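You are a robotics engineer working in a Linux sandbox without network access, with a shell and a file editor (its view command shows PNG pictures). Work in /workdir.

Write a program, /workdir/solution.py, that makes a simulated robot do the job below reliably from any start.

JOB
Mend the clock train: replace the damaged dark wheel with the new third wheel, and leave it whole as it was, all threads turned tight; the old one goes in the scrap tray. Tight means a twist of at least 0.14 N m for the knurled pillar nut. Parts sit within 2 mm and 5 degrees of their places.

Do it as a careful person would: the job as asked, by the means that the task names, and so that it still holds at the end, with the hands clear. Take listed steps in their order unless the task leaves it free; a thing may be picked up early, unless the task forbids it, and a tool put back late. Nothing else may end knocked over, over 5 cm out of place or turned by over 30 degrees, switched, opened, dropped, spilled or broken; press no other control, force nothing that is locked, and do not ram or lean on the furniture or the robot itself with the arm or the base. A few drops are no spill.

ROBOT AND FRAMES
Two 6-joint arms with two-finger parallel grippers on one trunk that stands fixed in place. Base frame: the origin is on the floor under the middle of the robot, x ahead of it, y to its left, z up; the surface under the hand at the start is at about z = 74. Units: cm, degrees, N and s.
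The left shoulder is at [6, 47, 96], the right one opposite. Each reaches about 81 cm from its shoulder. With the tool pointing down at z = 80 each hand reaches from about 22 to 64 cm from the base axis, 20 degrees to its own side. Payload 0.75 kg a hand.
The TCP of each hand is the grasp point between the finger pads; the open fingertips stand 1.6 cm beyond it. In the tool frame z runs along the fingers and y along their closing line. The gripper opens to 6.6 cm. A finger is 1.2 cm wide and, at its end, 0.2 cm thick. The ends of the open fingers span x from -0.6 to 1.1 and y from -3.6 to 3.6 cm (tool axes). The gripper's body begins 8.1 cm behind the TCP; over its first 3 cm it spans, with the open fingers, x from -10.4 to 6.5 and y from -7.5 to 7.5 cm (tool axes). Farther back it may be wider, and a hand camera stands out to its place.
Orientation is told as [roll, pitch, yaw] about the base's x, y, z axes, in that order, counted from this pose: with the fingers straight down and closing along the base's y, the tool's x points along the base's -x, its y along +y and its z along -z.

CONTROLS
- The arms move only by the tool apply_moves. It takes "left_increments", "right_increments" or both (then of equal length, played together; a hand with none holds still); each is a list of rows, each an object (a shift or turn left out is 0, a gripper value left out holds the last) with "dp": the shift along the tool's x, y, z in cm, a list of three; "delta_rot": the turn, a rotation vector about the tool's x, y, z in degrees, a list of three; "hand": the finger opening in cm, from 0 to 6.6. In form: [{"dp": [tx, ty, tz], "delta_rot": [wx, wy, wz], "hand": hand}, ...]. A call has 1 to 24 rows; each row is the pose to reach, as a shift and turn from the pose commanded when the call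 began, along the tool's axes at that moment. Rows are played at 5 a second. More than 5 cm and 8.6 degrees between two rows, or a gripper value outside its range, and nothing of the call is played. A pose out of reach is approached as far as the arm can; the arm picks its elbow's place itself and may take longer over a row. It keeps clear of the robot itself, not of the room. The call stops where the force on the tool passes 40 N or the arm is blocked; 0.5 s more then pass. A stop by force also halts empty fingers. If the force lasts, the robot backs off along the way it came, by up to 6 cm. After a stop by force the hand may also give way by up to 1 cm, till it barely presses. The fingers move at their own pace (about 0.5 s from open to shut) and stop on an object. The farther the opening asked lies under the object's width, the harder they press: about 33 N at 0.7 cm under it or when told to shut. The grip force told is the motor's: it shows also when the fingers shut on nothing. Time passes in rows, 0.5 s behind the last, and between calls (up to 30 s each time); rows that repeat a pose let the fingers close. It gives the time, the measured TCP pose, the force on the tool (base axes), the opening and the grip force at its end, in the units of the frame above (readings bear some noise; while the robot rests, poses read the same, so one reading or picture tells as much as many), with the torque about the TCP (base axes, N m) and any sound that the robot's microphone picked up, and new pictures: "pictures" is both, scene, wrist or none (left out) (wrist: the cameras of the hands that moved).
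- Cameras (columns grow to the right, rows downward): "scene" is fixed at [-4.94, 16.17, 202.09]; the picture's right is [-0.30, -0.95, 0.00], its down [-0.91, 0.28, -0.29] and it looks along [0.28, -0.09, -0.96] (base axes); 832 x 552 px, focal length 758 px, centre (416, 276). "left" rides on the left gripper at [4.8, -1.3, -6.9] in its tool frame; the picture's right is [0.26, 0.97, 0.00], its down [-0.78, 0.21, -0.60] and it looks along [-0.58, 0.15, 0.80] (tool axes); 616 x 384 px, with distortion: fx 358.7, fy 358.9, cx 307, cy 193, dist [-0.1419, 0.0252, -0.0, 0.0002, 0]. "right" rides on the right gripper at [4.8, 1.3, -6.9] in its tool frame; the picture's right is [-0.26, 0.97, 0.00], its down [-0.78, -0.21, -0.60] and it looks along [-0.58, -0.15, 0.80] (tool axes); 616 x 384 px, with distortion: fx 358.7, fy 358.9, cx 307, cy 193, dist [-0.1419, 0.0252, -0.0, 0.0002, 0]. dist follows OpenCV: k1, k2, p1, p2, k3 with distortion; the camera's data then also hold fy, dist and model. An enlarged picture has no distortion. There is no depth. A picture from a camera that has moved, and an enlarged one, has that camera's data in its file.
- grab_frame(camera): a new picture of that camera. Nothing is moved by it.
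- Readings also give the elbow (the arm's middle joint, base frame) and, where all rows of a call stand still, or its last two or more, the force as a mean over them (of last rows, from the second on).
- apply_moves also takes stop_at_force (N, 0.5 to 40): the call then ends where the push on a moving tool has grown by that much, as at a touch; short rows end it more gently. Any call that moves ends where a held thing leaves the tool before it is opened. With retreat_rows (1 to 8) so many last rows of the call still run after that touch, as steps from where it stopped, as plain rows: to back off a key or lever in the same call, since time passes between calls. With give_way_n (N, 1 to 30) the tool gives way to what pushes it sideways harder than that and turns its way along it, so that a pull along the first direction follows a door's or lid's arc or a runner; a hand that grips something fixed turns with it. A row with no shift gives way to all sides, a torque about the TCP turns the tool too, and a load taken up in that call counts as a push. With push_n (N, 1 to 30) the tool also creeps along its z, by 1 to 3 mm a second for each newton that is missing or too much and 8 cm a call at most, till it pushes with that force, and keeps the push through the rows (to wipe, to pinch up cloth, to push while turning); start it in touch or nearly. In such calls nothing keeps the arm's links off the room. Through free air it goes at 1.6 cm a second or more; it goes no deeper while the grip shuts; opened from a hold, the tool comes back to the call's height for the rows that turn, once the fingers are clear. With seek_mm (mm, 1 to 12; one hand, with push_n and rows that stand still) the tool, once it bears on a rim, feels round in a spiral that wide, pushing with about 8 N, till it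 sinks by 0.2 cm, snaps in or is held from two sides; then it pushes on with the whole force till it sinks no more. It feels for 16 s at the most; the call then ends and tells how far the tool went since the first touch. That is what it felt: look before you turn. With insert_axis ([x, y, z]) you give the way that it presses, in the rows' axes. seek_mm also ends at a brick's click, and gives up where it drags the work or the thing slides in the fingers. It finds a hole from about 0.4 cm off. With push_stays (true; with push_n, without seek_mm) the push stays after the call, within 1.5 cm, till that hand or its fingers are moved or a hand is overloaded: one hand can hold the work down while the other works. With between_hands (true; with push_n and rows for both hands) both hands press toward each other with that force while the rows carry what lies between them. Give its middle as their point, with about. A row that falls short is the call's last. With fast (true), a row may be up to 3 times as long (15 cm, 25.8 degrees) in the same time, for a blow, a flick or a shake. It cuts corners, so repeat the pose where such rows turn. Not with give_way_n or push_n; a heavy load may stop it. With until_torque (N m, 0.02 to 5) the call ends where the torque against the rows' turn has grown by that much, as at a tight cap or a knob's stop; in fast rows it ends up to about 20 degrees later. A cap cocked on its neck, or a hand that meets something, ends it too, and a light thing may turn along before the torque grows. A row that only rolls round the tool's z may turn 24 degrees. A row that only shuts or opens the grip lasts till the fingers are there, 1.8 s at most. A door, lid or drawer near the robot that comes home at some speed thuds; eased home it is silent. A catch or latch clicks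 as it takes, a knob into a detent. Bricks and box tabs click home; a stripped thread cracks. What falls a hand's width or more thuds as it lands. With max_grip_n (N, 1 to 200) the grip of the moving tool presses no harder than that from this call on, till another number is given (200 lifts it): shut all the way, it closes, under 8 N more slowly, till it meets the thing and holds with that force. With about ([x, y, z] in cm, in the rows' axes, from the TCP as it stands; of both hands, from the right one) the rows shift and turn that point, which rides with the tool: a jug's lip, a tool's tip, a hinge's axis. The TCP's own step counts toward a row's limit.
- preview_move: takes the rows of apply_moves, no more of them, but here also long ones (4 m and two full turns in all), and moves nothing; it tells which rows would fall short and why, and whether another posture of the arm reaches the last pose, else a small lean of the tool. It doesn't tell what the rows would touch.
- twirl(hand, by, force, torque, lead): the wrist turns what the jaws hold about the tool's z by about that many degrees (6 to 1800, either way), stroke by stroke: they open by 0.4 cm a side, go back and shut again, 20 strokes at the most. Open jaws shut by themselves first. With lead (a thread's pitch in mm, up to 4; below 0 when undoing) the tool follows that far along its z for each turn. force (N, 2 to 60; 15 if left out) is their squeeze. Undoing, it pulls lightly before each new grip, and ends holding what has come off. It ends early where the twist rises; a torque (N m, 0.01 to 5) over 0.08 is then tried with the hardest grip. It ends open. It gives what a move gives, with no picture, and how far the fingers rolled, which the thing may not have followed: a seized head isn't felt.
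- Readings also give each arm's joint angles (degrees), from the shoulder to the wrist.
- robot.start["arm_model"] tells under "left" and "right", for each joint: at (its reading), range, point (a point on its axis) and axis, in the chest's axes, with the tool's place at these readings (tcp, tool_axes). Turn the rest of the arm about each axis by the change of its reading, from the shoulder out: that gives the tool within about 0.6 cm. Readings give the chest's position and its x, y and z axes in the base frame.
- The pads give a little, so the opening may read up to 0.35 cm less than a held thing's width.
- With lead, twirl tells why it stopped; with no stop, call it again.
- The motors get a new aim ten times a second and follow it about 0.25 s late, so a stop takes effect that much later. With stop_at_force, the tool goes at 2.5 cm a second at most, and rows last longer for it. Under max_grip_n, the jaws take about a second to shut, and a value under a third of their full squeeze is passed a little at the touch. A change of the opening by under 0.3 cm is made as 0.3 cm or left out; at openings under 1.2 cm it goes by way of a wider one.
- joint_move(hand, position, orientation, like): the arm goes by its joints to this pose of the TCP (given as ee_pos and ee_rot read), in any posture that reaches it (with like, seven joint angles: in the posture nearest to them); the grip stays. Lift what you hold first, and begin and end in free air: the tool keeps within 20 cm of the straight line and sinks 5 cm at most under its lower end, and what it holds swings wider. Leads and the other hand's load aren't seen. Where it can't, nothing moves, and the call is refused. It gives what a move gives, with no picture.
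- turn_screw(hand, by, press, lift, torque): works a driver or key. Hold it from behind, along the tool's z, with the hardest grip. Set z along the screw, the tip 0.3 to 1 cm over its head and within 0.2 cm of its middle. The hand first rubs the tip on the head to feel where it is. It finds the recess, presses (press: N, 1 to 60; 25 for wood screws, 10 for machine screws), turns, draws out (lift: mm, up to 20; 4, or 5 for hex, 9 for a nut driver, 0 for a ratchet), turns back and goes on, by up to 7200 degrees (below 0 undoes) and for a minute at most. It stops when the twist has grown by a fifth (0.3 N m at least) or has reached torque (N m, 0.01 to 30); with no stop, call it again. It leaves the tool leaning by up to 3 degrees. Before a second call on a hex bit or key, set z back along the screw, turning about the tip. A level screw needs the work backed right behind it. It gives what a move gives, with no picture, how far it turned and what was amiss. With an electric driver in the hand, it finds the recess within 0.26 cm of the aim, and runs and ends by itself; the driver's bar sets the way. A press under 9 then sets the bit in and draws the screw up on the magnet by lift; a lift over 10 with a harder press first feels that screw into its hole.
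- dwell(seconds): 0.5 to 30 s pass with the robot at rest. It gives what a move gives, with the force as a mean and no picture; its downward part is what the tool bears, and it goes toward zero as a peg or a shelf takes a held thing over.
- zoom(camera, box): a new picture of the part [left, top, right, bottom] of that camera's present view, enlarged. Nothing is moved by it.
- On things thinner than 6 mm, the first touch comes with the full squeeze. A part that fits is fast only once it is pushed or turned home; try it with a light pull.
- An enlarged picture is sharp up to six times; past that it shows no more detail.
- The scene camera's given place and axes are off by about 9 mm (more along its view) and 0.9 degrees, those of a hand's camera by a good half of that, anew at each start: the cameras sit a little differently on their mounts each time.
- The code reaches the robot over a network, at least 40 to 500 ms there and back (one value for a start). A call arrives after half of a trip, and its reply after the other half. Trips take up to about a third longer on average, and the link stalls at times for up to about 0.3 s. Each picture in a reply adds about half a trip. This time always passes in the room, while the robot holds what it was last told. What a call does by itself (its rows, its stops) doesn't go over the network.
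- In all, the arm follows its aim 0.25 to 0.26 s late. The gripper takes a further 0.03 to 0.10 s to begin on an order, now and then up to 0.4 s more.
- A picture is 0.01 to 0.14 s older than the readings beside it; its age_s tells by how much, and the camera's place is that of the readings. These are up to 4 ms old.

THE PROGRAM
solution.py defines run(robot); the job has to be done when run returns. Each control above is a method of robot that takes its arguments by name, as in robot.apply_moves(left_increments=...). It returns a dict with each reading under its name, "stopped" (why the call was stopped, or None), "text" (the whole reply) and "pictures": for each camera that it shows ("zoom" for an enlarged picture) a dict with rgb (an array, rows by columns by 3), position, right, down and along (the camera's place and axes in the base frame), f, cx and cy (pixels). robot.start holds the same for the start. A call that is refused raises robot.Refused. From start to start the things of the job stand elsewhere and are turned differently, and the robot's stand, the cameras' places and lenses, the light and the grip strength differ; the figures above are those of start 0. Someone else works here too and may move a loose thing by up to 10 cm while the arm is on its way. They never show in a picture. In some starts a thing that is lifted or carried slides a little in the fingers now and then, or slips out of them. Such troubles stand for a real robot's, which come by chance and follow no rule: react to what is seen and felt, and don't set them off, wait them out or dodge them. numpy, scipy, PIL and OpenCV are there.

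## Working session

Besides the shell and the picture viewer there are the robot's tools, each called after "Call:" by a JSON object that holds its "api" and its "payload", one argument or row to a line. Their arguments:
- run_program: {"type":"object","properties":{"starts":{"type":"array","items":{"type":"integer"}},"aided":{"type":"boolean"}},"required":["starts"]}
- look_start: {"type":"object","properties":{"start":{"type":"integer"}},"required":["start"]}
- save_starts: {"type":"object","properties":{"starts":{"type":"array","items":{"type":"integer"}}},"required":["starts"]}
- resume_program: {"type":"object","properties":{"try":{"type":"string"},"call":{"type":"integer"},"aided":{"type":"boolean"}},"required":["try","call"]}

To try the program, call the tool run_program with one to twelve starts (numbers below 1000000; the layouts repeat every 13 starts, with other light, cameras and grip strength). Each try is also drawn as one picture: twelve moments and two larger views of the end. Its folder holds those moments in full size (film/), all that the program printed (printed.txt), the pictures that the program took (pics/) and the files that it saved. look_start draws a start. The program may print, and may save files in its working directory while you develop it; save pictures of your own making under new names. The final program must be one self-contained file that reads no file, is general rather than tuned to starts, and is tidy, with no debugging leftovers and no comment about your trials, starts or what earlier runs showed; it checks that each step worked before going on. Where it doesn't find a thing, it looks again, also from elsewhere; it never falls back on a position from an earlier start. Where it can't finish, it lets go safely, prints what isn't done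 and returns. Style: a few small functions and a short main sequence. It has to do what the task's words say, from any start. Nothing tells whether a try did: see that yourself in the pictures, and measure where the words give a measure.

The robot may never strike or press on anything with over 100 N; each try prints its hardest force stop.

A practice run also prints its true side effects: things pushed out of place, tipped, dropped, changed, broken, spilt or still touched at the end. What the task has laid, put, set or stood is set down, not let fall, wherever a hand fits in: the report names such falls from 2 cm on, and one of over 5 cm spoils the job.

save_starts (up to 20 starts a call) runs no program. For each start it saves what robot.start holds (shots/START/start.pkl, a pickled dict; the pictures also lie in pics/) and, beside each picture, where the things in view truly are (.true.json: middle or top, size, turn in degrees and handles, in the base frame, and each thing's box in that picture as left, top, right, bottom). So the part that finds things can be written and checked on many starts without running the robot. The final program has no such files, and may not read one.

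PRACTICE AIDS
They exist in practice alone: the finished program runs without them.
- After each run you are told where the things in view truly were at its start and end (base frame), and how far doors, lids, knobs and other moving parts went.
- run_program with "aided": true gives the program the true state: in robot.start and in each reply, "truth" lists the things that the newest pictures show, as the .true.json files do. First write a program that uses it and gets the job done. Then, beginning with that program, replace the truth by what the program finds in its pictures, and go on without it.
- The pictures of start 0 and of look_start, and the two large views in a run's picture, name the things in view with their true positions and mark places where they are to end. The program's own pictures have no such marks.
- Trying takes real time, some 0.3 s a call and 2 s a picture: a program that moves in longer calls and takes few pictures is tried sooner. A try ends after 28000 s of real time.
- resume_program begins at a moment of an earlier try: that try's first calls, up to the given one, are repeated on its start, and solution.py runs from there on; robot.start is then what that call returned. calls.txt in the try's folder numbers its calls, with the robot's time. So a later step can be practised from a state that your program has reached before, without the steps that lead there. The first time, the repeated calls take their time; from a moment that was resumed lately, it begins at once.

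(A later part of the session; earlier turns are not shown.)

```bash
cd /workdir && wc -l src/*.py dev/*.py && cat src/10_geom.py src/30_shapes.py
```

```text
   107 src/10_geom.py
   274 src/20_vision.py
   109 src/30_shapes.py
   335 src/40_hand.py
   179 src/50_bench.py
   146 src/60_workshop.py
   111 src/70_plan.py
   157 src/80_steps.py
    12 dev/an1.py
    10 dev/an2.py
    47 dev/ba1.py
    46 dev/base0.py
     6 dev/build.py
    39 dev/env.py
    20 dev/fing1.py
    21 dev/fing2.py
    23 dev/fing3.py
    28 dev/kin0.py
    11 dev/kin1.py
    37 dev/mock.py
    11 dev/mont.py
    47 dev/mov1.py
    15 dev/plot.py
    11 dev/rect.py
    16 dev/t1.py
    24 dev/t2.py
    14 dev/t3.py
    42 dev/t4.py
    35 dev/t5.py
    51 dev/t6.py
    15 dev/t7.py
    11 dev/t8.py
    17 dev/t9.py
    61 dev/t_common.py
  2088 total
"""Mends the clock train: changes the damaged third wheel for the new one.

Units are cm, degrees and N. Poses are 4 x 4 matrices. The hands find their true place by fitting the
outlines of the movement, of their own fingers and of the part that they hold to their camera's picture.
"""
import copy
import functools

import cv2
import numpy as np
from scipy.optimize import least_squares
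from scipy.spatial.transform import Rotation

UP = np.array([0., 0., 1.])
TOOL_DOWN = np.diag([-1., 1., -1.])


class Failed(Exception):
    """A step did not work."""


class Lost(Failed):
    """A part left the fingers."""


# ---------------------------------------------------------------- geometry

def frame(rotation=np.eye(3), position=(0, 0, 0)):
    pose = np.eye(4)
    pose[:3, :3], pose[:3, 3] = rotation, position
    return pose


def turn(vector):
    return Rotation.from_rotvec(vector, degrees=True).as_matrix()


def turn_of(rotation):
    return Rotation.from_matrix(rotation).as_rotvec(degrees=True)


def inverse(pose):
    return frame(pose[:3, :3].T, -pose[:3, :3].T @ pose[:3, 3])


def carry(pose, points):
    """Where points of a frame are when it has a pose, or each of several."""
    moved = np.asarray(points, float) @ np.swapaxes(pose[..., :3, :3], -1, -2)
    return moved + (pose[:, None, :3, 3] if pose.ndim == 3 else pose[:3, 3])


def unit(vector):
    return np.asarray(vector, float) / np.linalg.norm(vector)


def heading(degrees):
    return np.array([np.cos(np.radians(degrees)), np.sin(np.radians(degrees)), 0.])


def bearing(vector):
    return np.degrees(np.arctan2(vector[1], vector[0]))


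def wrap(degrees):
    return (degrees + 180) % 360 - 180


def angle(a, b):
    return np.degrees(np.arccos(np.clip(unit(a) @ unit(b), -1, 1)))


def shifted(pose, shift):
    return frame(pose[:3, :3], pose[:3, 3] + shift)


def nudged(pose, change):
    """The pose shifted by change[:3] and turned about its own origin by change[3:6]."""
    return frame(turn(change[3:6]) @ pose[:3, :3], pose[:3, 3] + change[:3])


def swung(pose, point, vector):
    """The pose turned about a point."""
    return frame(turn(vector), point - turn(vector) @ point) @ pose


def difference(goal, pose):
    """The change that nudges the pose to the goal."""
    return np.r_[goal[:3, 3] - pose[:3, 3], turn_of(goal[:3, :3] @ pose[:3, :3].T)]


def spun(degrees, position=(0, 0, 0)):
    return frame(turn(UP * degrees), position)


def tool_pose(position, yaw, lean, point=(0, 0, 0)):
    """A point of the tool is at the position, the closing line is level, and the fingers lean toward the yaw."""
    rotation = turn(UP * yaw) @ turn([0, -lean, 0]) @ TOOL_DOWN
    return frame(rotation, position - rotation @ point)


def yaw_of(pose):
    return bearing(pose[:3, 1]) - 90


def ramp(value, low, high):
    return np.clip((value - low) / (high - low), 0, 1)



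# ---------------------------------------------------------------- what the things look like
# The movement's frame: x along the train from the barrel to the escape wheel, z up from the table top.
# A loose part's frame has its origin in the middle of its underside (a wheel's: at its lower pivot's end).

TABLE = 74.0
PLATE_TOP, WHEEL_SEAT, BRIDGE_SEAT, NUT_SEAT, STUD_TOP = 2.2, 1.6, 7.6, 8.0, 9.0
PILLARS = (-8.7, 8.7)
ARBORS = {'barrel': -4.2, 'centre': -.476, 'third': 2.747, 'escape': 5.58}
DISCS = {'barrel': (3.1, .7, 2.5), 'centre': (2.6, 2.8, 3.05), 'third': (2.2, 3.5, 3.75), 'escape': (1.65, 4.2, 4.45)}
TEETH, OPENINGS = .24, {'third': 1.93, 'escape': 1.3}
CORNERS = [(a, b) for a in (-1, 1) for b in (-1, 1)]
FINGERTIP = np.array([.25, 0, 1.6])


def circle(radius, z, x=0., y=0., sides=24):
    around = np.linspace(0, 2 * np.pi, sides, endpoint=False)
    return np.c_[x + radius * np.cos(around), y + radius * np.sin(around), np.full(sides, z)]


def cylinder(radius, low, high, x=0., y=0., sides=24):
    return np.vstack([circle(radius, z, x, y, sides) for z in (low, high)])


def slab(half_x, half_y, rounding, low, high):
    return np.vstack([cylinder(rounding, low, high, a * (half_x - rounding), b * (half_y - rounding))
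                      for a, b in CORNERS])


def lattice(low, high, spacing=1.3):
    """Points that fill a box."""
    axes = [np.linspace(a, b, int(np.ceil((b - a) / spacing)) + 1) for a, b in zip(low, high)]
    return np.stack(np.meshgrid(*axes), -1).reshape(-1, 3)


GRIPPER_BODY = np.vstack([lattice((-3.5, -7.5, -12), (3.5, 7.5, -8), 2), lattice((-10.4, -2.6, -14), (-4, 2.6, -9.7), 2),
                          lattice((3.5, -2.8, -8.5), (6.5, 2.8, -6)), lattice((-4, -4, -24), (6, 4, -14), 4)])


@functools.cache
def finger_points(gap):
    """Points on both fingers, in the tool's frame."""
    points = []
    for z in np.r_[1.6:-2:-.4, -2:-8:-1]:
        low, high, thick = (np.interp(z, [-4.5, -1.4, 1.6], values)
                            for values in ([-2.3, -1.07, -.25], [2.2, 1.42, .75], [3, 1.33, .15]))
        points += [(x, side * (gap / 2 + y), z) for x in np.linspace(low, high, 5)
                   for y in (0, thick / 2, thick) for side in (-1, 1)]
    return np.array(points)


def fingers_shape(gap):
    """The last 3 cm of both fingers, in the tool's frame; what lies behind only hides."""
    solids = []
    for side in (-1, 1):
        tip = [(x, y, 1.6) for x in (-.25, .75) for y in (0, .15)]
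        rear = [(-1.07, .17, -1.4), (1.3, .17, -1.4), (-1.07, 1.33, -1.4), (1.42, 1.33, -1.4)]
        root = [(x, y, z) for x in (-1.3, 1.6) for y in (0, 1.7) for z in (-1.1, -2.5)]
        root += [(x, y, -4.5) for x in (-2.3, 2.2) for y in (0, 3)]
        for material, corners in (('black', tip + rear), (None, root)):
            solids.append((material, (np.array(corners) + [0, gap / 2, 0]) * [1, side, 1]))
    return Shape(solids)


def bridge_shape(eye=None):
    jewels = [('steel', circle(.38, .4, x)) for x in ARBORS.values()]
    return Shape([('brass', slab(9.7, 1, .99, 0, .4))] + jewels)


def nut_shape(eye=None):
    """Only its top counts, since its side mirrors what is around."""
    top = np.vstack([circle(1.02, 1.4, sides=48), circle(1.05, 1.2, sides=48)])
    return Shape([(None, cylinder(.65, 0, .3)), ('steel', top), ('no steel', circle(.325, 1.4))])


def wheel_shape(name, material, eye):
    """A wheel as seen from a point: the nearer solids come last."""
    radius, low, high = DISCS[name]
    lower = [('steel', cylinder(.15, 0, .6)), ('steel', cylinder(.3, .6, low - .9)),
             ('steel', cylinder(.47, low - .9, low - .2))]
    upper = [(None, cylinder(.5, high, high + .25)), ('steel', cylinder(.3, high + .25, 6)),
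             ('steel', cylinder(.15, 6, 6.4))]
    disc, toward = [(material, cylinder(radius + TEETH, low, high, sides=48))], unit(eye - UP * low)
    if abs(toward[2]) > .35:
        opening = circle(OPENINGS[name], low, sides=48)
        opening[opening[:, :2] @ toward[:2] * toward[2] > 0, 2] = high
        disc.append(('no ' + material, opening))
    return Shape(lower + disc + upper if toward[2] > 0 else upper[::-1] + disc + lower[::-1])


def movement_shape(fitted):
    """The movement with those of 'third', 'escape', 'bridge' and the nuts (named by their x) that are fitted."""
    solids = [('wood', slab(11.2, 5.48, .15, 0, 1))]
    solids += [('steel', circle(.36, 1.15, a * 10.4, b * 4.7)) for a, b in CORNERS]
    solids += [('brass', slab(10, 4.2, 1, 1.8, PLATE_TOP))]
    solids += [('steel', circle(.36, PLATE_TOP, a * 8.6, b * 3)) for a, b in CORNERS]
    wheels = [name for name in ARBORS if name in fitted | {'barrel', 'centre'}]
    solids += [('no brass', circle(.17, PLATE_TOP, ARBORS[name])) for name in ARBORS if name not in wheels]
    for name in wheels:
        radius, low, high = DISCS[name]
        solids += [(None, cylinder(radius + TEETH, WHEEL_SEAT + low, WHEEL_SEAT + high, ARBORS[name])),
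                   (None, cylinder(.35, PLATE_TOP, 8.2, ARBORS[name]))]
    solids += [(None, cylinder(.7, PLATE_TOP, BRIDGE_SEAT, x)) for x in PILLARS]
    if 'bridge' in fitted:
        solids += bridge_shape().moved(frame(position=UP * BRIDGE_SEAT)).solids
    for x in PILLARS:
        solids += [(None, cylinder(1.15, NUT_SEAT, 9.4, x) if x in fitted else cylinder(.3, BRIDGE_SEAT, STUD_TOP, x))]
    return Shape(solids)
```

```bash
cd /workdir && cat src/40_hand.py src/50_bench.py
```

```text
# ---------------------------------------------------------------- the arms

MOVING_JOINTS = [0, 1, 3, 4, 5, 6]
TRUNK_FRONT, TRUNK_TOP = 17.3, 86.


class Chain:
    """An arm's kinematics, from the model that the robot gives."""

    def __init__(self, start, side):
        model = start['arm_model'][side]
        chest = frame(np.array(start['chest axes']).T, start['chest position'])
        self.at, self.limits = (np.array(model[key], float)[MOVING_JOINTS] for key in ('at', 'range'))
        self.points = carry(chest, model['point'])[MOVING_JOINTS]
        self.axes = np.array([unit(chest[:3, :3] @ model['axis'][j]) for j in MOVING_JOINTS])
        self.tool = chest @ frame(Rotation.from_matrix(np.array(model['tool_axes']).T).as_matrix(), model['tcp'])
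        self.shoulder = self.points[1]
        self.arm_length = sum(np.linalg.norm(self.points[b] - self.points[a]) for a, b in ((1, 2), (2, 4)))
        self.hand_length = np.linalg.norm(self.tool[:3, 3] - self.points[4])

    def forward(self, joints):
        """The tool's pose, and its change (as nudged takes it) for a degree of each joint."""
        pose, points, axes = np.eye(4), [], []
        for point, axis, rotation in zip(self.points, self.axes, turn(self.axes * (joints - self.at)[:, None])):
            points.append(carry(pose, point))
            axes.append(pose[:3, :3] @ axis)
            pose = pose @ frame(rotation, point - rotation @ point)
        pose = pose @ self.tool
        return pose, np.c_[np.radians(np.cross(axes, pose[:3, 3] - points)), axes].T

    def slack(self, pose):
        """How much farther the arm could stretch toward the wrist's place."""
        wrist = pose[..., :3, 3] - self.hand_length * pose[..., :3, 2]
        return self.arm_length - np.linalg.norm(wrist - self.shoulder, axis=-1)

    def usual_joints(self, goal):
        """A first guess of the joint angles for a pose."""
        outward = bearing(goal[:3, 3] - self.hand_length * goal[:3, 2] - self.shoulder)
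        sense = np.sign(self.axes[0, 2])
        return np.array([sense * outward, 25, 60, 0, 85, wrap(sense * (outward - yaw_of(goal)))])

    def solve(self, goal, joints):
        """Joint angles near the given ones that reach the goal, or None."""
        if self.slack(goal) < .02:
            return None
        joints = np.array(joints, float)
        for _ in range(25):
            pose, slopes = self.forward(joints)
            miss = difference(goal, pose)
            if np.abs(miss).max() < 1e-3:
                joints[5] = wrap(joints[5])
                inside = np.all((joints > self.limits[:, 0] + 3) & (joints < self.limits[:, 1] - 3))
                return joints if inside else None
            step = np.linalg.solve(slopes.T @ slopes + 1e-7 * np.eye(6), slopes.T @ miss)
            joints += step * min(1, 25 / np.abs(step).max())
            joints[2] = max(joints[2], 3)
        return None


class Hand:
    """One arm with its gripper and camera.

    The readings are off, so their error is learnt from pictures of the movement: joint offsets, a shift
    of the base, and a rest that holds only near the last picture. The joints stick, so each is aimed beyond
    its goal by the lag that it has shown in that direction.
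    """
    ERROR_SPREAD = np.r_[1.5, 1.5, 1.5, 3, 3, 3, 1.8, 1.8, .5, .07, .07, .07, .25, .25, .25]

    def __init__(self, robot, side):
        self.robot, self.side = robot, side
        self.chain = Chain(robot.start, side)
        self.error, self.error_doubt = np.zeros(15), np.diag(self.ERROR_SPREAD ** 2)
        self.lag = np.array([[-.29, -1.8, -.85, -.1, -.08, -.25], [.29, -.45, -.15, .1, .08, .25]])
        self.take(robot.start)
        self.aim = None
        self.last_sight = self.reading
        self.first_view = View(robot.start['pictures'][side])
        self.mount = inverse(self.reading) @ self.first_view.pose
        self.home = tool_pose(self.chain.shoulder + (38, 0, 13), 0, 0)
        self.part, self.hold = None, None

    def take(self, reply):
        value = {key[len(self.side) + 1:]: item for key, item in reply.items() if key.startswith(self.side + '_')}
        self.reply = reply
        self.reading = frame(Rotation.from_euler('xyz', value['ee_rot'], degrees=True).as_matrix() @ TOOL_DOWN,
                             value['ee_pos'])
        self.gap, self.squeeze = value['finger_gap'], value['grasp_force']
        self.force, self.torque = np.array(value['wrist_force']), np.array(value['ft_torque'])
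        joints = np.array(value['joint angles'])[MOVING_JOINTS]
        finer = self.chain.solve(self.reading, joints)
        self.joints = joints if finer is None or np.abs(finer - joints).max() > 1 else finer

    def error_map(self, joints):
        return np.c_[self.chain.forward(joints)[1], np.eye(6)[:, :3], np.eye(6)]

    @property
    def pose(self):
        """Where the tool truly is."""
        return nudged(self.reading, self.error_map(self.joints) @ self.error)

    def pose_at(self, joints):
        return nudged(self.chain.forward(joints)[0], self.error_map(joints) @ self.error)

    def clear_of_trunk(self, joints, gap):
        points = carry(self.chain.forward(joints)[0], np.vstack([finger_points(round(gap, 1)), GRIPPER_BODY]))
        return not np.any((points[:, 0] < TRUNK_FRONT) & (points[:, 2] < TRUNK_TOP))

    def lowest_points(self):
        """Points on the fingers and their load, in the tool's frame."""
        return np.vstack([finger_points(round(self.gap, 1))] + ([self.load.points] if self.part else []))

    @property
    def load(self):
        """The shape of the part that is held, in the tool's frame."""
        return self.part.shape(carry(inverse(self.hold), self.mount[:3, 3])).moved(self.hold)

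    def joints_for(self, goal, near=None):
        """The joint readings at which the tool is truly at the goal, or None."""
        joints = self.chain.usual_joints(goal) if near is None else near
        for _ in range(3 if near is None else 2):
            if joints is not None:
                joints = self.chain.solve(nudged(goal, -self.error_map(joints) @ self.error), joints)
        return joints

    def doubt_here(self):
        """Lets the local part of the error fade with the way gone since the last picture."""
        gone = difference(self.reading, self.last_sight)
        keep = np.r_[np.ones(9), np.full(6, .9 * np.exp(-np.linalg.norm(gone / [8, 8, 8, 30, 30, 30])))]
        self.error = self.error * keep
        self.error_doubt = self.error_doubt * np.outer(keep, keep) + np.diag((1 - keep ** 2) * self.ERROR_SPREAD ** 2)
        self.last_sight = self.reading
        slopes = self.error_map(self.joints)
        return slopes @ self.error_doubt @ slopes.T

    def learn(self, change, doubt):
        """Takes in that the tool was seen at nudged(self.pose, change)."""
        slopes = self.error_map(self.joints)
        gain = self.error_doubt @ slopes.T @ np.linalg.inv(slopes @ self.error_doubt @ slopes.T + doubt)
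        self.error = self.error + gain @ change
        self.error_doubt = self.error_doubt - gain @ slopes @ self.error_doubt

    def jump(self, pose):
        """Goes to a pose as read, which makes the commanded pose known."""
        angles = Rotation.from_matrix(pose[:3, :3] @ TOOL_DOWN).as_euler('xyz', degrees=True)
        like = np.insert(self.joints, 2, 0).tolist()
        self.take(self.robot.joint_move(hand=self.side, position=pose[:3, 3].tolist(), orientation=angles.tolist(),
                                        like=like))
        self.aim = self.chain.solve(pose, self.joints)

    def play(self, aims, gap=None, fast=False, **options):
        """Commands a row for each set of joint angles, more where the step is long; tells whether all were played."""
        rows, start = [], self.aim
        for aim in aims:
            count = self.rows_between(start, aim, *((13, 25.4) if fast else (4.6, 8.2)))
            rows += list(np.linspace(start, aim, count + 1)[1:])
            start = aim
        for first in range(0, len(rows), 24):
            back = inverse(self.chain.forward(self.aim)[0])
            steps = [back @ self.chain.forward(row)[0] for row in rows[first:first + 24]]
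            increments = [{'dp': step[:3, 3].tolist(), 'delta_rot': turn_of(step[:3, :3]).tolist(),
                           **({} if gap is None else {'hand': float(gap)})} for step in steps]
            self.take(self.robot.apply_moves(**{self.side + '_increments': increments}, fast=fast, **options))
            self.aim = self.joints if self.reply['stopped'] else rows[first:first + 24][-1]
            if self.part and gap is None and self.gap < self.part.width - .4:
                raise Lost(f'the {self.part.name} slipped out of the fingers')
            if self.reply['stopped']:
                return False
        return True

    def rows_between(self, start, end, shift, swing):
        """How many rows it takes from one set of joint angles to another, by at most so much a row."""
        poses = [self.chain.forward(q)[0] for q in np.linspace(start, end, int(np.abs(end - start).max() / 30) + 2)]
        steps = np.array([difference(b, a) for a, b in zip(poses, poses[1:])])
        size = max(np.linalg.norm(steps[:, :3], axis=1).max() / shift, np.linalg.norm(steps[:, 3:], axis=1).max() / swing)
        return max(1, int(np.ceil(size * len(steps) * (1 if len(steps) == 1 and size <= 1 else 1.06))))

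    def aim_at(self, joints, before):
        """What to command to get from one set of joint angles to another."""
        return joints + self.lag.mean(0) + np.clip((joints - before) / .03, -1, 1) * (self.lag[1] - self.lag[0]) / 2

    def note_lag(self, before, ways):
        """Learns from the joints that were to move in free air, each up (1) or down (-1)."""
        for j in np.flatnonzero(ways):
            edge = int(ways[j] > 0)
            change = self.aim[j] - self.joints[j] - self.lag[edge, j]
            if (self.joints[j] - before[j]) * ways[j] > .1 or change * ways[j] > 0 or j > 2:
                self.lag[edge, j] += .35 * np.clip(change, -.6, .6)
                self.lag[1 - edge, j] += (.35 if j > 2 else .15) * np.clip(change, -.6, .6)

    def aims_along(self, path, least=0.):
        """What to command for a path of joint angles; a joint that steps by less than least is left slack."""
        return [self.aim_at(b, b - (b - a) * (np.abs(b - a) > least)) for a, b in zip(path, path[1:])]

    def follow(self, path, speed=4., free=True, **options):
        """Goes through a list of joint angles, by speed cm a row."""
        rows = [self.joints]
        for joints in path:
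            count = self.rows_between(rows[-1], joints, speed, min(7.5, 4 * speed))
            rows += list(np.linspace(rows[-1], joints, count + 1)[1:])
        aims = self.aims_along(rows)
        done = self.play(aims + aims[-1:], **options)
        if free and (not done or np.abs(self.joints - path[-1]).max() > 5):
            self.jump(shifted(self.reading, UP))
            raise Failed(f'the {self.side} arm was held up on its way')
        if free:
            last_leg = path[-1] - ([rows[0]] + list(path))[-2]
            self.note_lag(rows[0], np.sign(last_leg) * (np.abs(last_leg) > .3))
        return done

    def straight(self, start, goal, joints):
        """The joint angles along the straight way between two true poses, or None."""
        way, path = difference(goal, start), [joints]
        count = int(max(np.linalg.norm(way[:3]) / 3, np.linalg.norm(way[3:]) / 8)) + 1
        for share in np.arange(1, count + 1) / count:
            path.append(self.joints_for(nudged(start, way * share), path[-1]))
            if path[-1] is None:
                return None
        return path[1:]

    def line(self, goal, **options):
        """Goes straight to a true pose."""
        path = self.straight(self.pose, goal, self.joints)
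        if path is None:
            raise Failed(f'a place is out of the {self.side} arm\'s reach')
        return self.follow(path, **options)

    def circle_down(self, start, depth, point, radius):
        """Sinks from a pose while the wrist takes a point of the tool round a widening circle."""
        ends = [self.joints_for(shifted(start, -UP * z), self.joints) for z in (0, depth)]
        wrist = np.linalg.inv(self.slopes_at(point)[:2, 3:5])
        path = [self.joints]
        for share in np.linspace(0, 1, 23):
            offset = radius * min(.4 + share, 8 - 8 * share, 1) * heading(share * 22 * 50)[:2]
            path.append(ends[0] + (ends[1] - ends[0]) * min(1.15 * share, 1) + np.r_[0, 0, 0, wrist @ offset, 0])
        aims = [np.r_[self.aim_at(ends[1], ends[0])[:3] - ends[1][:3] + joints[:3], aim[3:]]
                for joints, aim in zip(path[1:], self.aims_along(path))]
        self.play(aims + aims[-1:])

    def slopes_at(self, point):
        """How a point of the tool shifts, and how the tool turns, for a degree of each joint."""
        pose, slopes = self.chain.forward(self.joints)
        slopes[:3] += np.radians(np.cross(slopes[3:].T, pose[:3, :3] @ point)).T
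        return slopes

    def settle(self, goal, point=FINGERTIP, across=.07, height=.12, tries=5):
        """Brings a point of the tool to its place in the goal pose; the wrist takes up what the arm cannot."""
        target = carry(goal, point)
        for _ in range(tries):
            pose = self.pose
            miss = np.r_[target - carry(pose, point), difference(goal, pose)[3:]]
            if np.linalg.norm(miss[:2]) < across and abs(miss[2]) < height and np.linalg.norm(miss[3:]) < 1.5:
                return True
            step = self.best_step(self.slopes_at(point), miss, np.array([across / 3, across / 3, height, .7, .7, .7]))
            before = self.joints
            if not self.play([self.aim_at(before + step, before)]):
                return False
            self.note_lag(before, np.sign(step))
        return False

    @staticmethod
    def best_step(slopes, miss, tolerance):
        """The joint step that best cancels a miss, leaving out the joints that would have too little to do."""
        least, used = np.array([.15, .15, .25, 0, 0, .3]), np.ones(6, bool)
        while True:
            step = np.zeros(6)
            step[used] = np.linalg.lstsq(slopes[:, used] / tolerance[:, None], miss / tolerance, rcond=None)[0]
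            idle = used & (np.abs(step) < least)
            if not idle.any():
                return step
            used[np.argmax(np.where(idle, 1 - np.abs(step) / (least + 1e-9), -1))] = False

    def grip(self, gap):
        self.play([self.aim] * 2, gap)

    def picture(self):
        view = View(self.robot.grab_frame(camera=self.side)['pictures'][self.side])
        view.pose = self.pose @ self.mount
        return view

    def unhidden(self, view):
        """A picture of this hand less what the fingers and their load hide."""
        shape = fingers_shape(self.gap) + self.load if self.part else fingers_shape(self.gap)
        return view.without(shape.moved(self.pose))

    def find_mount(self, views):
        """Finds how the camera sits, from the open fingers in its pictures."""
        shape, given = fingers_shape(self.gap), self.mount
        trials = []
        for depth in np.arange(-1.5, 1.6, .3):
            points = carry(inverse(shifted(given, given[:3, 2] * depth)), shape.points)
            for view in views:
                slide, score = best_slide(view, shape, view.pixels(points), 64, 3)
                trials.append((score, given[:3, 2] * depth - given[:3, :2] @ slide / view.f * points[0, 2]))
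        terms = [(view, shape, lambda x: carry(inverse(nudged(given, x)), shape.points)) for view in views]
        fits = [Fit(terms, [.6] * 3 + [.35] * 3, np.r_[shift, 0, 0, 0], (16, 10, 5, 3, 3))
                for _, shift in sorted(trials, key=lambda trial: -trial[0])[:4]]
        best = max(fits, key=lambda fit: fit.support)
        if best.support > .6:
            self.mount = nudged(given, best.x)
        return best.support > .6

    def sight(self, view, shape):
        """Corrects the tool's place, and the view's, from a picture of a shape that stands in the room."""
        spread = np.sqrt(np.diag(self.doubt_here())) + [.08, .08, .08, .3, .3, .3]
        pose, seen = self.pose, self.unhidden(view)
        terms = [(seen, shape, lambda x: carry(inverse(nudged(pose, x) @ self.mount), shape.points))]
        fits = [Fit(terms, spread, reaches=(8, 5, 3, 3))]
        lost = spread[3:].max() > 1.5
        if lost or fits[0].support < .5:
            for yaw in (-7, -3.5, 0, 3.5, 7) if lost else (0,):
                turned = swung(pose, shape.points.mean(0), UP * yaw)
                pixels = seen.pixels(terms[0][2](difference(turned, pose)))
                slide, _ = best_slide(seen, shape, pixels, 130 if lost else 40, 4)
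                camera = turned @ self.mount
                swing = camera[:3, :2] @ np.degrees([slide[1], -slide[0]]) / view.f
                start = difference(swung(turned, camera[:3, 3], swing), pose)
                fits.append(Fit(terms, spread + [.2, .2, .2, .7, .7, .7], start, (20, 12, 8, 5, 3, 3)))
        fit = max(fits, key=lambda each: each.merit)
        if fit.support < (.55 if lost else .4) or fit.count < (120 if lost else 40):
            return False
        self.learn(fit.x, fit.doubt + np.diag([.01, .01, .01, .03, .03, .03]) ** 2)
        view.pose = self.pose @ self.mount
        return True

    def gauge(self, view):
        """Measures how the held part sits between the pads; tells whether it was seen well enough."""
        seen = view if self.part.shape is nut_shape else view.without(fingers_shape(self.gap).moved(self.pose))
        pads = self.pose @ frame(position=FINGERTIP - UP * .4)
        fits = [refine(seen, self.part.shape, pads @ frame(turn([0, tilt, 0])) @ inverse(pads) @ self.pose @ self.hold,
                       pads, [.3, .05, .3, 1.2, 8, 1.2], (14, 9, 5, 3, 3)) for tilt in (0, -10, 10)]
        fit = max(fits, key=lambda each: each.merit)
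        if fit.support > .4:
            self.hold = inverse(self.pose) @ fit.pose
        return fit.support > .4


# ---------------------------------------------------------------- the things and the table

class Thing:
    """Something on the table: it has a shape, the rests in which it may lie, and a pose once it is found."""
    rests, pose, half_height, wobble, feet = (np.eye(4),), None, 0, (1, 1, 8), np.zeros((1, 3))

    def guesses(self, place):
        """The ways in which it may lie at a place."""
        return [spun(azimuth, (*place[:2], TABLE)) @ rest for rest in self.rests for azimuth in self.azimuths]

    def middle(self, pose):
        return carry(pose, UP * self.half_height)

    def grounded(self, pose, eye):
        """The pose slid along the line of sight till the thing touches the table."""
        sight_line = self.middle(pose) - eye
        return shifted(pose, sight_line * (TABLE - carry(pose, self.feet)[:, 2].min()) / sight_line[2])

    @property
    def bulk(self):
        """The room that it takes up."""
        return self.shape(UP * 50).moved(self.pose)


class Movement(Thing):
    name, azimuths = 'movement', range(0, 180, 8)

    def __init__(self):
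        self.fitted = {'third', 'escape', 'bridge', *PILLARS}

    def shape(self, eye):
        return movement_shape(self.fitted)


class Tray(Thing):
    name, azimuths, floor = 'scrap tray', range(0, 180, 15), .4

    def shape(self, eye):
        return Shape([('red', slab(5.5, 6.5, .4, 0, 2.4))])

    @property
    def bulk(self):
        walls = [slab(.3, 6.5, .1, 0, 2.4) + (side * 5.2, 0, 0) for side in (-1, 1)]
        walls += [slab(5.5, .3, .1, 0, 2.4) + (0, side * 6.2, 0) for side in (-1, 1)]
        return Shape([(None, solid) for solid in walls + [slab(5.5, 6.5, .4, 0, self.floor)]]).moved(self.pose)


class Part(Thing):
    """A part of the movement, with the ways to hold it. A grasp is the tool's pose in the part's frame.

    Held at one of its leans, the part can be fitted; the other holds only serve to move it. It meets its hole
    or stud at the height entry over its seat, and is clear of everything at the height lift.
    """
    spins = seat_spins = range(0, 360, 15)
    other_holds = ()

    def __init__(self, name, key, movement, place):
        self.name, self.key = name, key
        self.pose = self.seat = movement.pose @ frame(position=place)
        self.fitted = True

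    def grasp(self, spin, lean, height=None):
        point = self.pad_point(lean)
        corner = np.array([.5, FINGERTIP[2] - point[2], 0]) @ heading(90 - abs(lean))
        return tool_pose(UP * (height or self.lowest_hold + corner), spin, lean, point)

    def pad_point(self, lean):
        return FINGERTIP

    def blindness(self, poses):
        """How badly the camera would make the part out over its seat, from each of the tool poses."""
        return 0


class Nut(Part):
    shape = staticmethod(nut_shape)
    width, opening, lowest_hold, half_height = 2.16, 3.3, .3, .7
    entry, lift, leans, azimuths = STUD_TOP - NUT_SEAT, 3., (0, 15, 23, 30, 37), (0,)
    footprint = circle(1.7, 0)

    def pad_point(self, lean):
        """An upright tool holds the nut on its own axis, so that its last joint alone can turn it."""
        return FINGERTIP if lean else FINGERTIP * UP


class Bridge(Part):
    shape = staticmethod(bridge_shape)
    width, opening, lowest_hold, half_height = 2., 3.4, .05, .2
    entry, lift, leans, azimuths = STUD_TOP - BRIDGE_SEAT, 3.5, (0, 12, 24), range(0, 360, 6)
    spins, seat_spins = (0, 180), (0,)
    footprint = np.vstack([lattice((-9.7, -1, 0), (9.7, 1, 0)), lattice((-1, -1.8, 0), (1, 1.8, 0))])


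class Wheel(Part):
    width, opening, half_height, wobble = .6, 1.6, 3.3, (10, 10, 10)
    entry, lift, leans, azimuths = PLATE_TOP - WHEEL_SEAT, 8., (27, 34, 20), range(0, 360, 20)
    other_holds = [(lean, None) for lean in (-27, -45, -60, 45, 60)] + [(-88, 1.5), (88, 1.5)]
    footprint = np.vstack([lattice((-3, -.8, 0), (3, .8, 0)), lattice((-1, -2.5, 0), (1.8, 2.5, 0))])

    def __init__(self, name, key, movement, material='brass'):
        super().__init__(name, key, movement, (ARBORS[key], 0, WHEEL_SEAT))
        radius, low, high = DISCS[key]
        self.material, self.lowest_hold = material, high + .5
        self.feet = np.vstack([circle(.15, 0), cylinder(radius, low, high), UP * 6.6])
        self.rests = [self.lying(tilt, height) for tilt, height in (
            (np.degrees(np.arctan2(low, radius - .15)), .13), (np.degrees(np.arctan2(6.6 - high, -radius)), None),
            (30, .1), (45, .1))]

    @staticmethod
    def lying(tilt, height):
        """The wheel tipped over by so much, with its middle over the origin; on its top pivot without a height."""
        axis = turn([0, tilt, 0])[:, 2]
        return frame(turn([0, tilt, 0]), (-3.3 * axis[0], 0, -6.6 * axis[2] if height is None else height))

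    def shape(self, eye):
        return wheel_shape(self.key, self.material, eye)

    def pad_point(self, lean):
        """The more the arbor crosses the pads, the farther back it has to lie."""
        return FINGERTIP - UP * max(abs(lean) - 34, 0) / 100

    def blindness(self, poses):
        """Seen along the train, it has brass behind it."""
        return 1.5 * (poses[:, :3, 1] @ self.seat[:3, 1]) ** 4


class Bench:
    """The table as the scene camera shows it, in square cells: what is free, and how high the rest may stand."""
    CELL, CORNER, SIZE, CLUTTER = .25, np.array([0, -70]), (380, 560), 3.

    def __init__(self, view, movement):
        self.places = np.dstack(np.mgrid[:self.SIZE[0], :self.SIZE[1]]) * self.CELL + self.CORNER
        pixels = view.project(np.dstack([self.places, np.full(self.SIZE, TABLE)]))
        colours, seen = sample(view.rgb, pixels), sample(view.valid, pixels)
        mat, paper = (likeness(colours, name) * seen > .5 for name in ('mat', 'paper'))
        offsets, away = self.places - movement[:2, 3], movement[:2, 1] * np.sign(movement[:2, 1] @ movement[:2, 3])
        self.mat = self.closed(mat, 3)
        self.leaflets = self.slopes(self.closed(paper & (offsets @ away > 6), 5), offsets)

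    @staticmethod
    def closed(mask, size):
        return cv2.morphologyEx(mask.astype(np.uint8), cv2.MORPH_CLOSE, np.ones((size, size), np.uint8))

    def slopes(self, paper, offsets):
        """Each large sheet of paper is taken for a leaflet that rises steeply from its edge nearest the movement."""
        heights = np.zeros(self.SIZE)
        for contour in cv2.findContours(paper, cv2.RETR_EXTERNAL, cv2.CHAIN_APPROX_SIMPLE)[0]:
            if cv2.contourArea(contour) * self.CELL ** 2 > 150:
                inside = self.closed(cv2.fillPoly(np.zeros_like(paper), [contour], 1), 41) > 0
                nearest = offsets[inside][np.linalg.norm(offsets[inside], axis=1).argmin()]
                heights[inside] = np.clip(2.9 * (offsets[inside] - nearest) @ unit(nearest), 1, 28)
        return heights

    def cells(self, points):
        return np.clip((points[..., :2] - self.CORNER) / self.CELL + .5, 0, np.array(self.SIZE) - 1).astype(int)

    def read(self, layer, points):
        cells = self.cells(points)
        return layer[cells[..., 0], cells[..., 1]]

    def update(self, shapes):
        """Takes in the shapes that are known to stand on the table."""
        tops = np.zeros(self.SIZE, np.float32)
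        solids = [corners for shape in shapes for _, corners in shape.solids]
        for corners in sorted(solids, key=lambda corners: corners[:, 2].max()):
            paint(tops, self.cells(corners)[:, ::-1], 0, corners[:, 2].max() - TABLE)
        self.room = cv2.distanceTransform(self.mat * (tops == 0), cv2.DIST_L2, 5) * self.CELL
        self.known = cv2.dilate(np.maximum(tops, self.leaflets), np.ones((3, 3), np.uint8))
        self.rough = cv2.dilate(np.maximum(self.known, self.CLUTTER * (self.room == 0)), np.ones((7, 7), np.uint8))

    def height_over(self, layer, points):
        return np.min(points[..., 2] - self.read(layer, points), -1) - TABLE

    def clearance(self, poses, gap):
        """How high the gripper stands over what is under it, at a pose or at each of several."""
        fingers = self.height_over(self.known, carry(poses, finger_points(round(gap, 1))))
        return np.minimum(fingers, self.height_over(self.rough, carry(poses, GRIPPER_BODY)) - .9)
```

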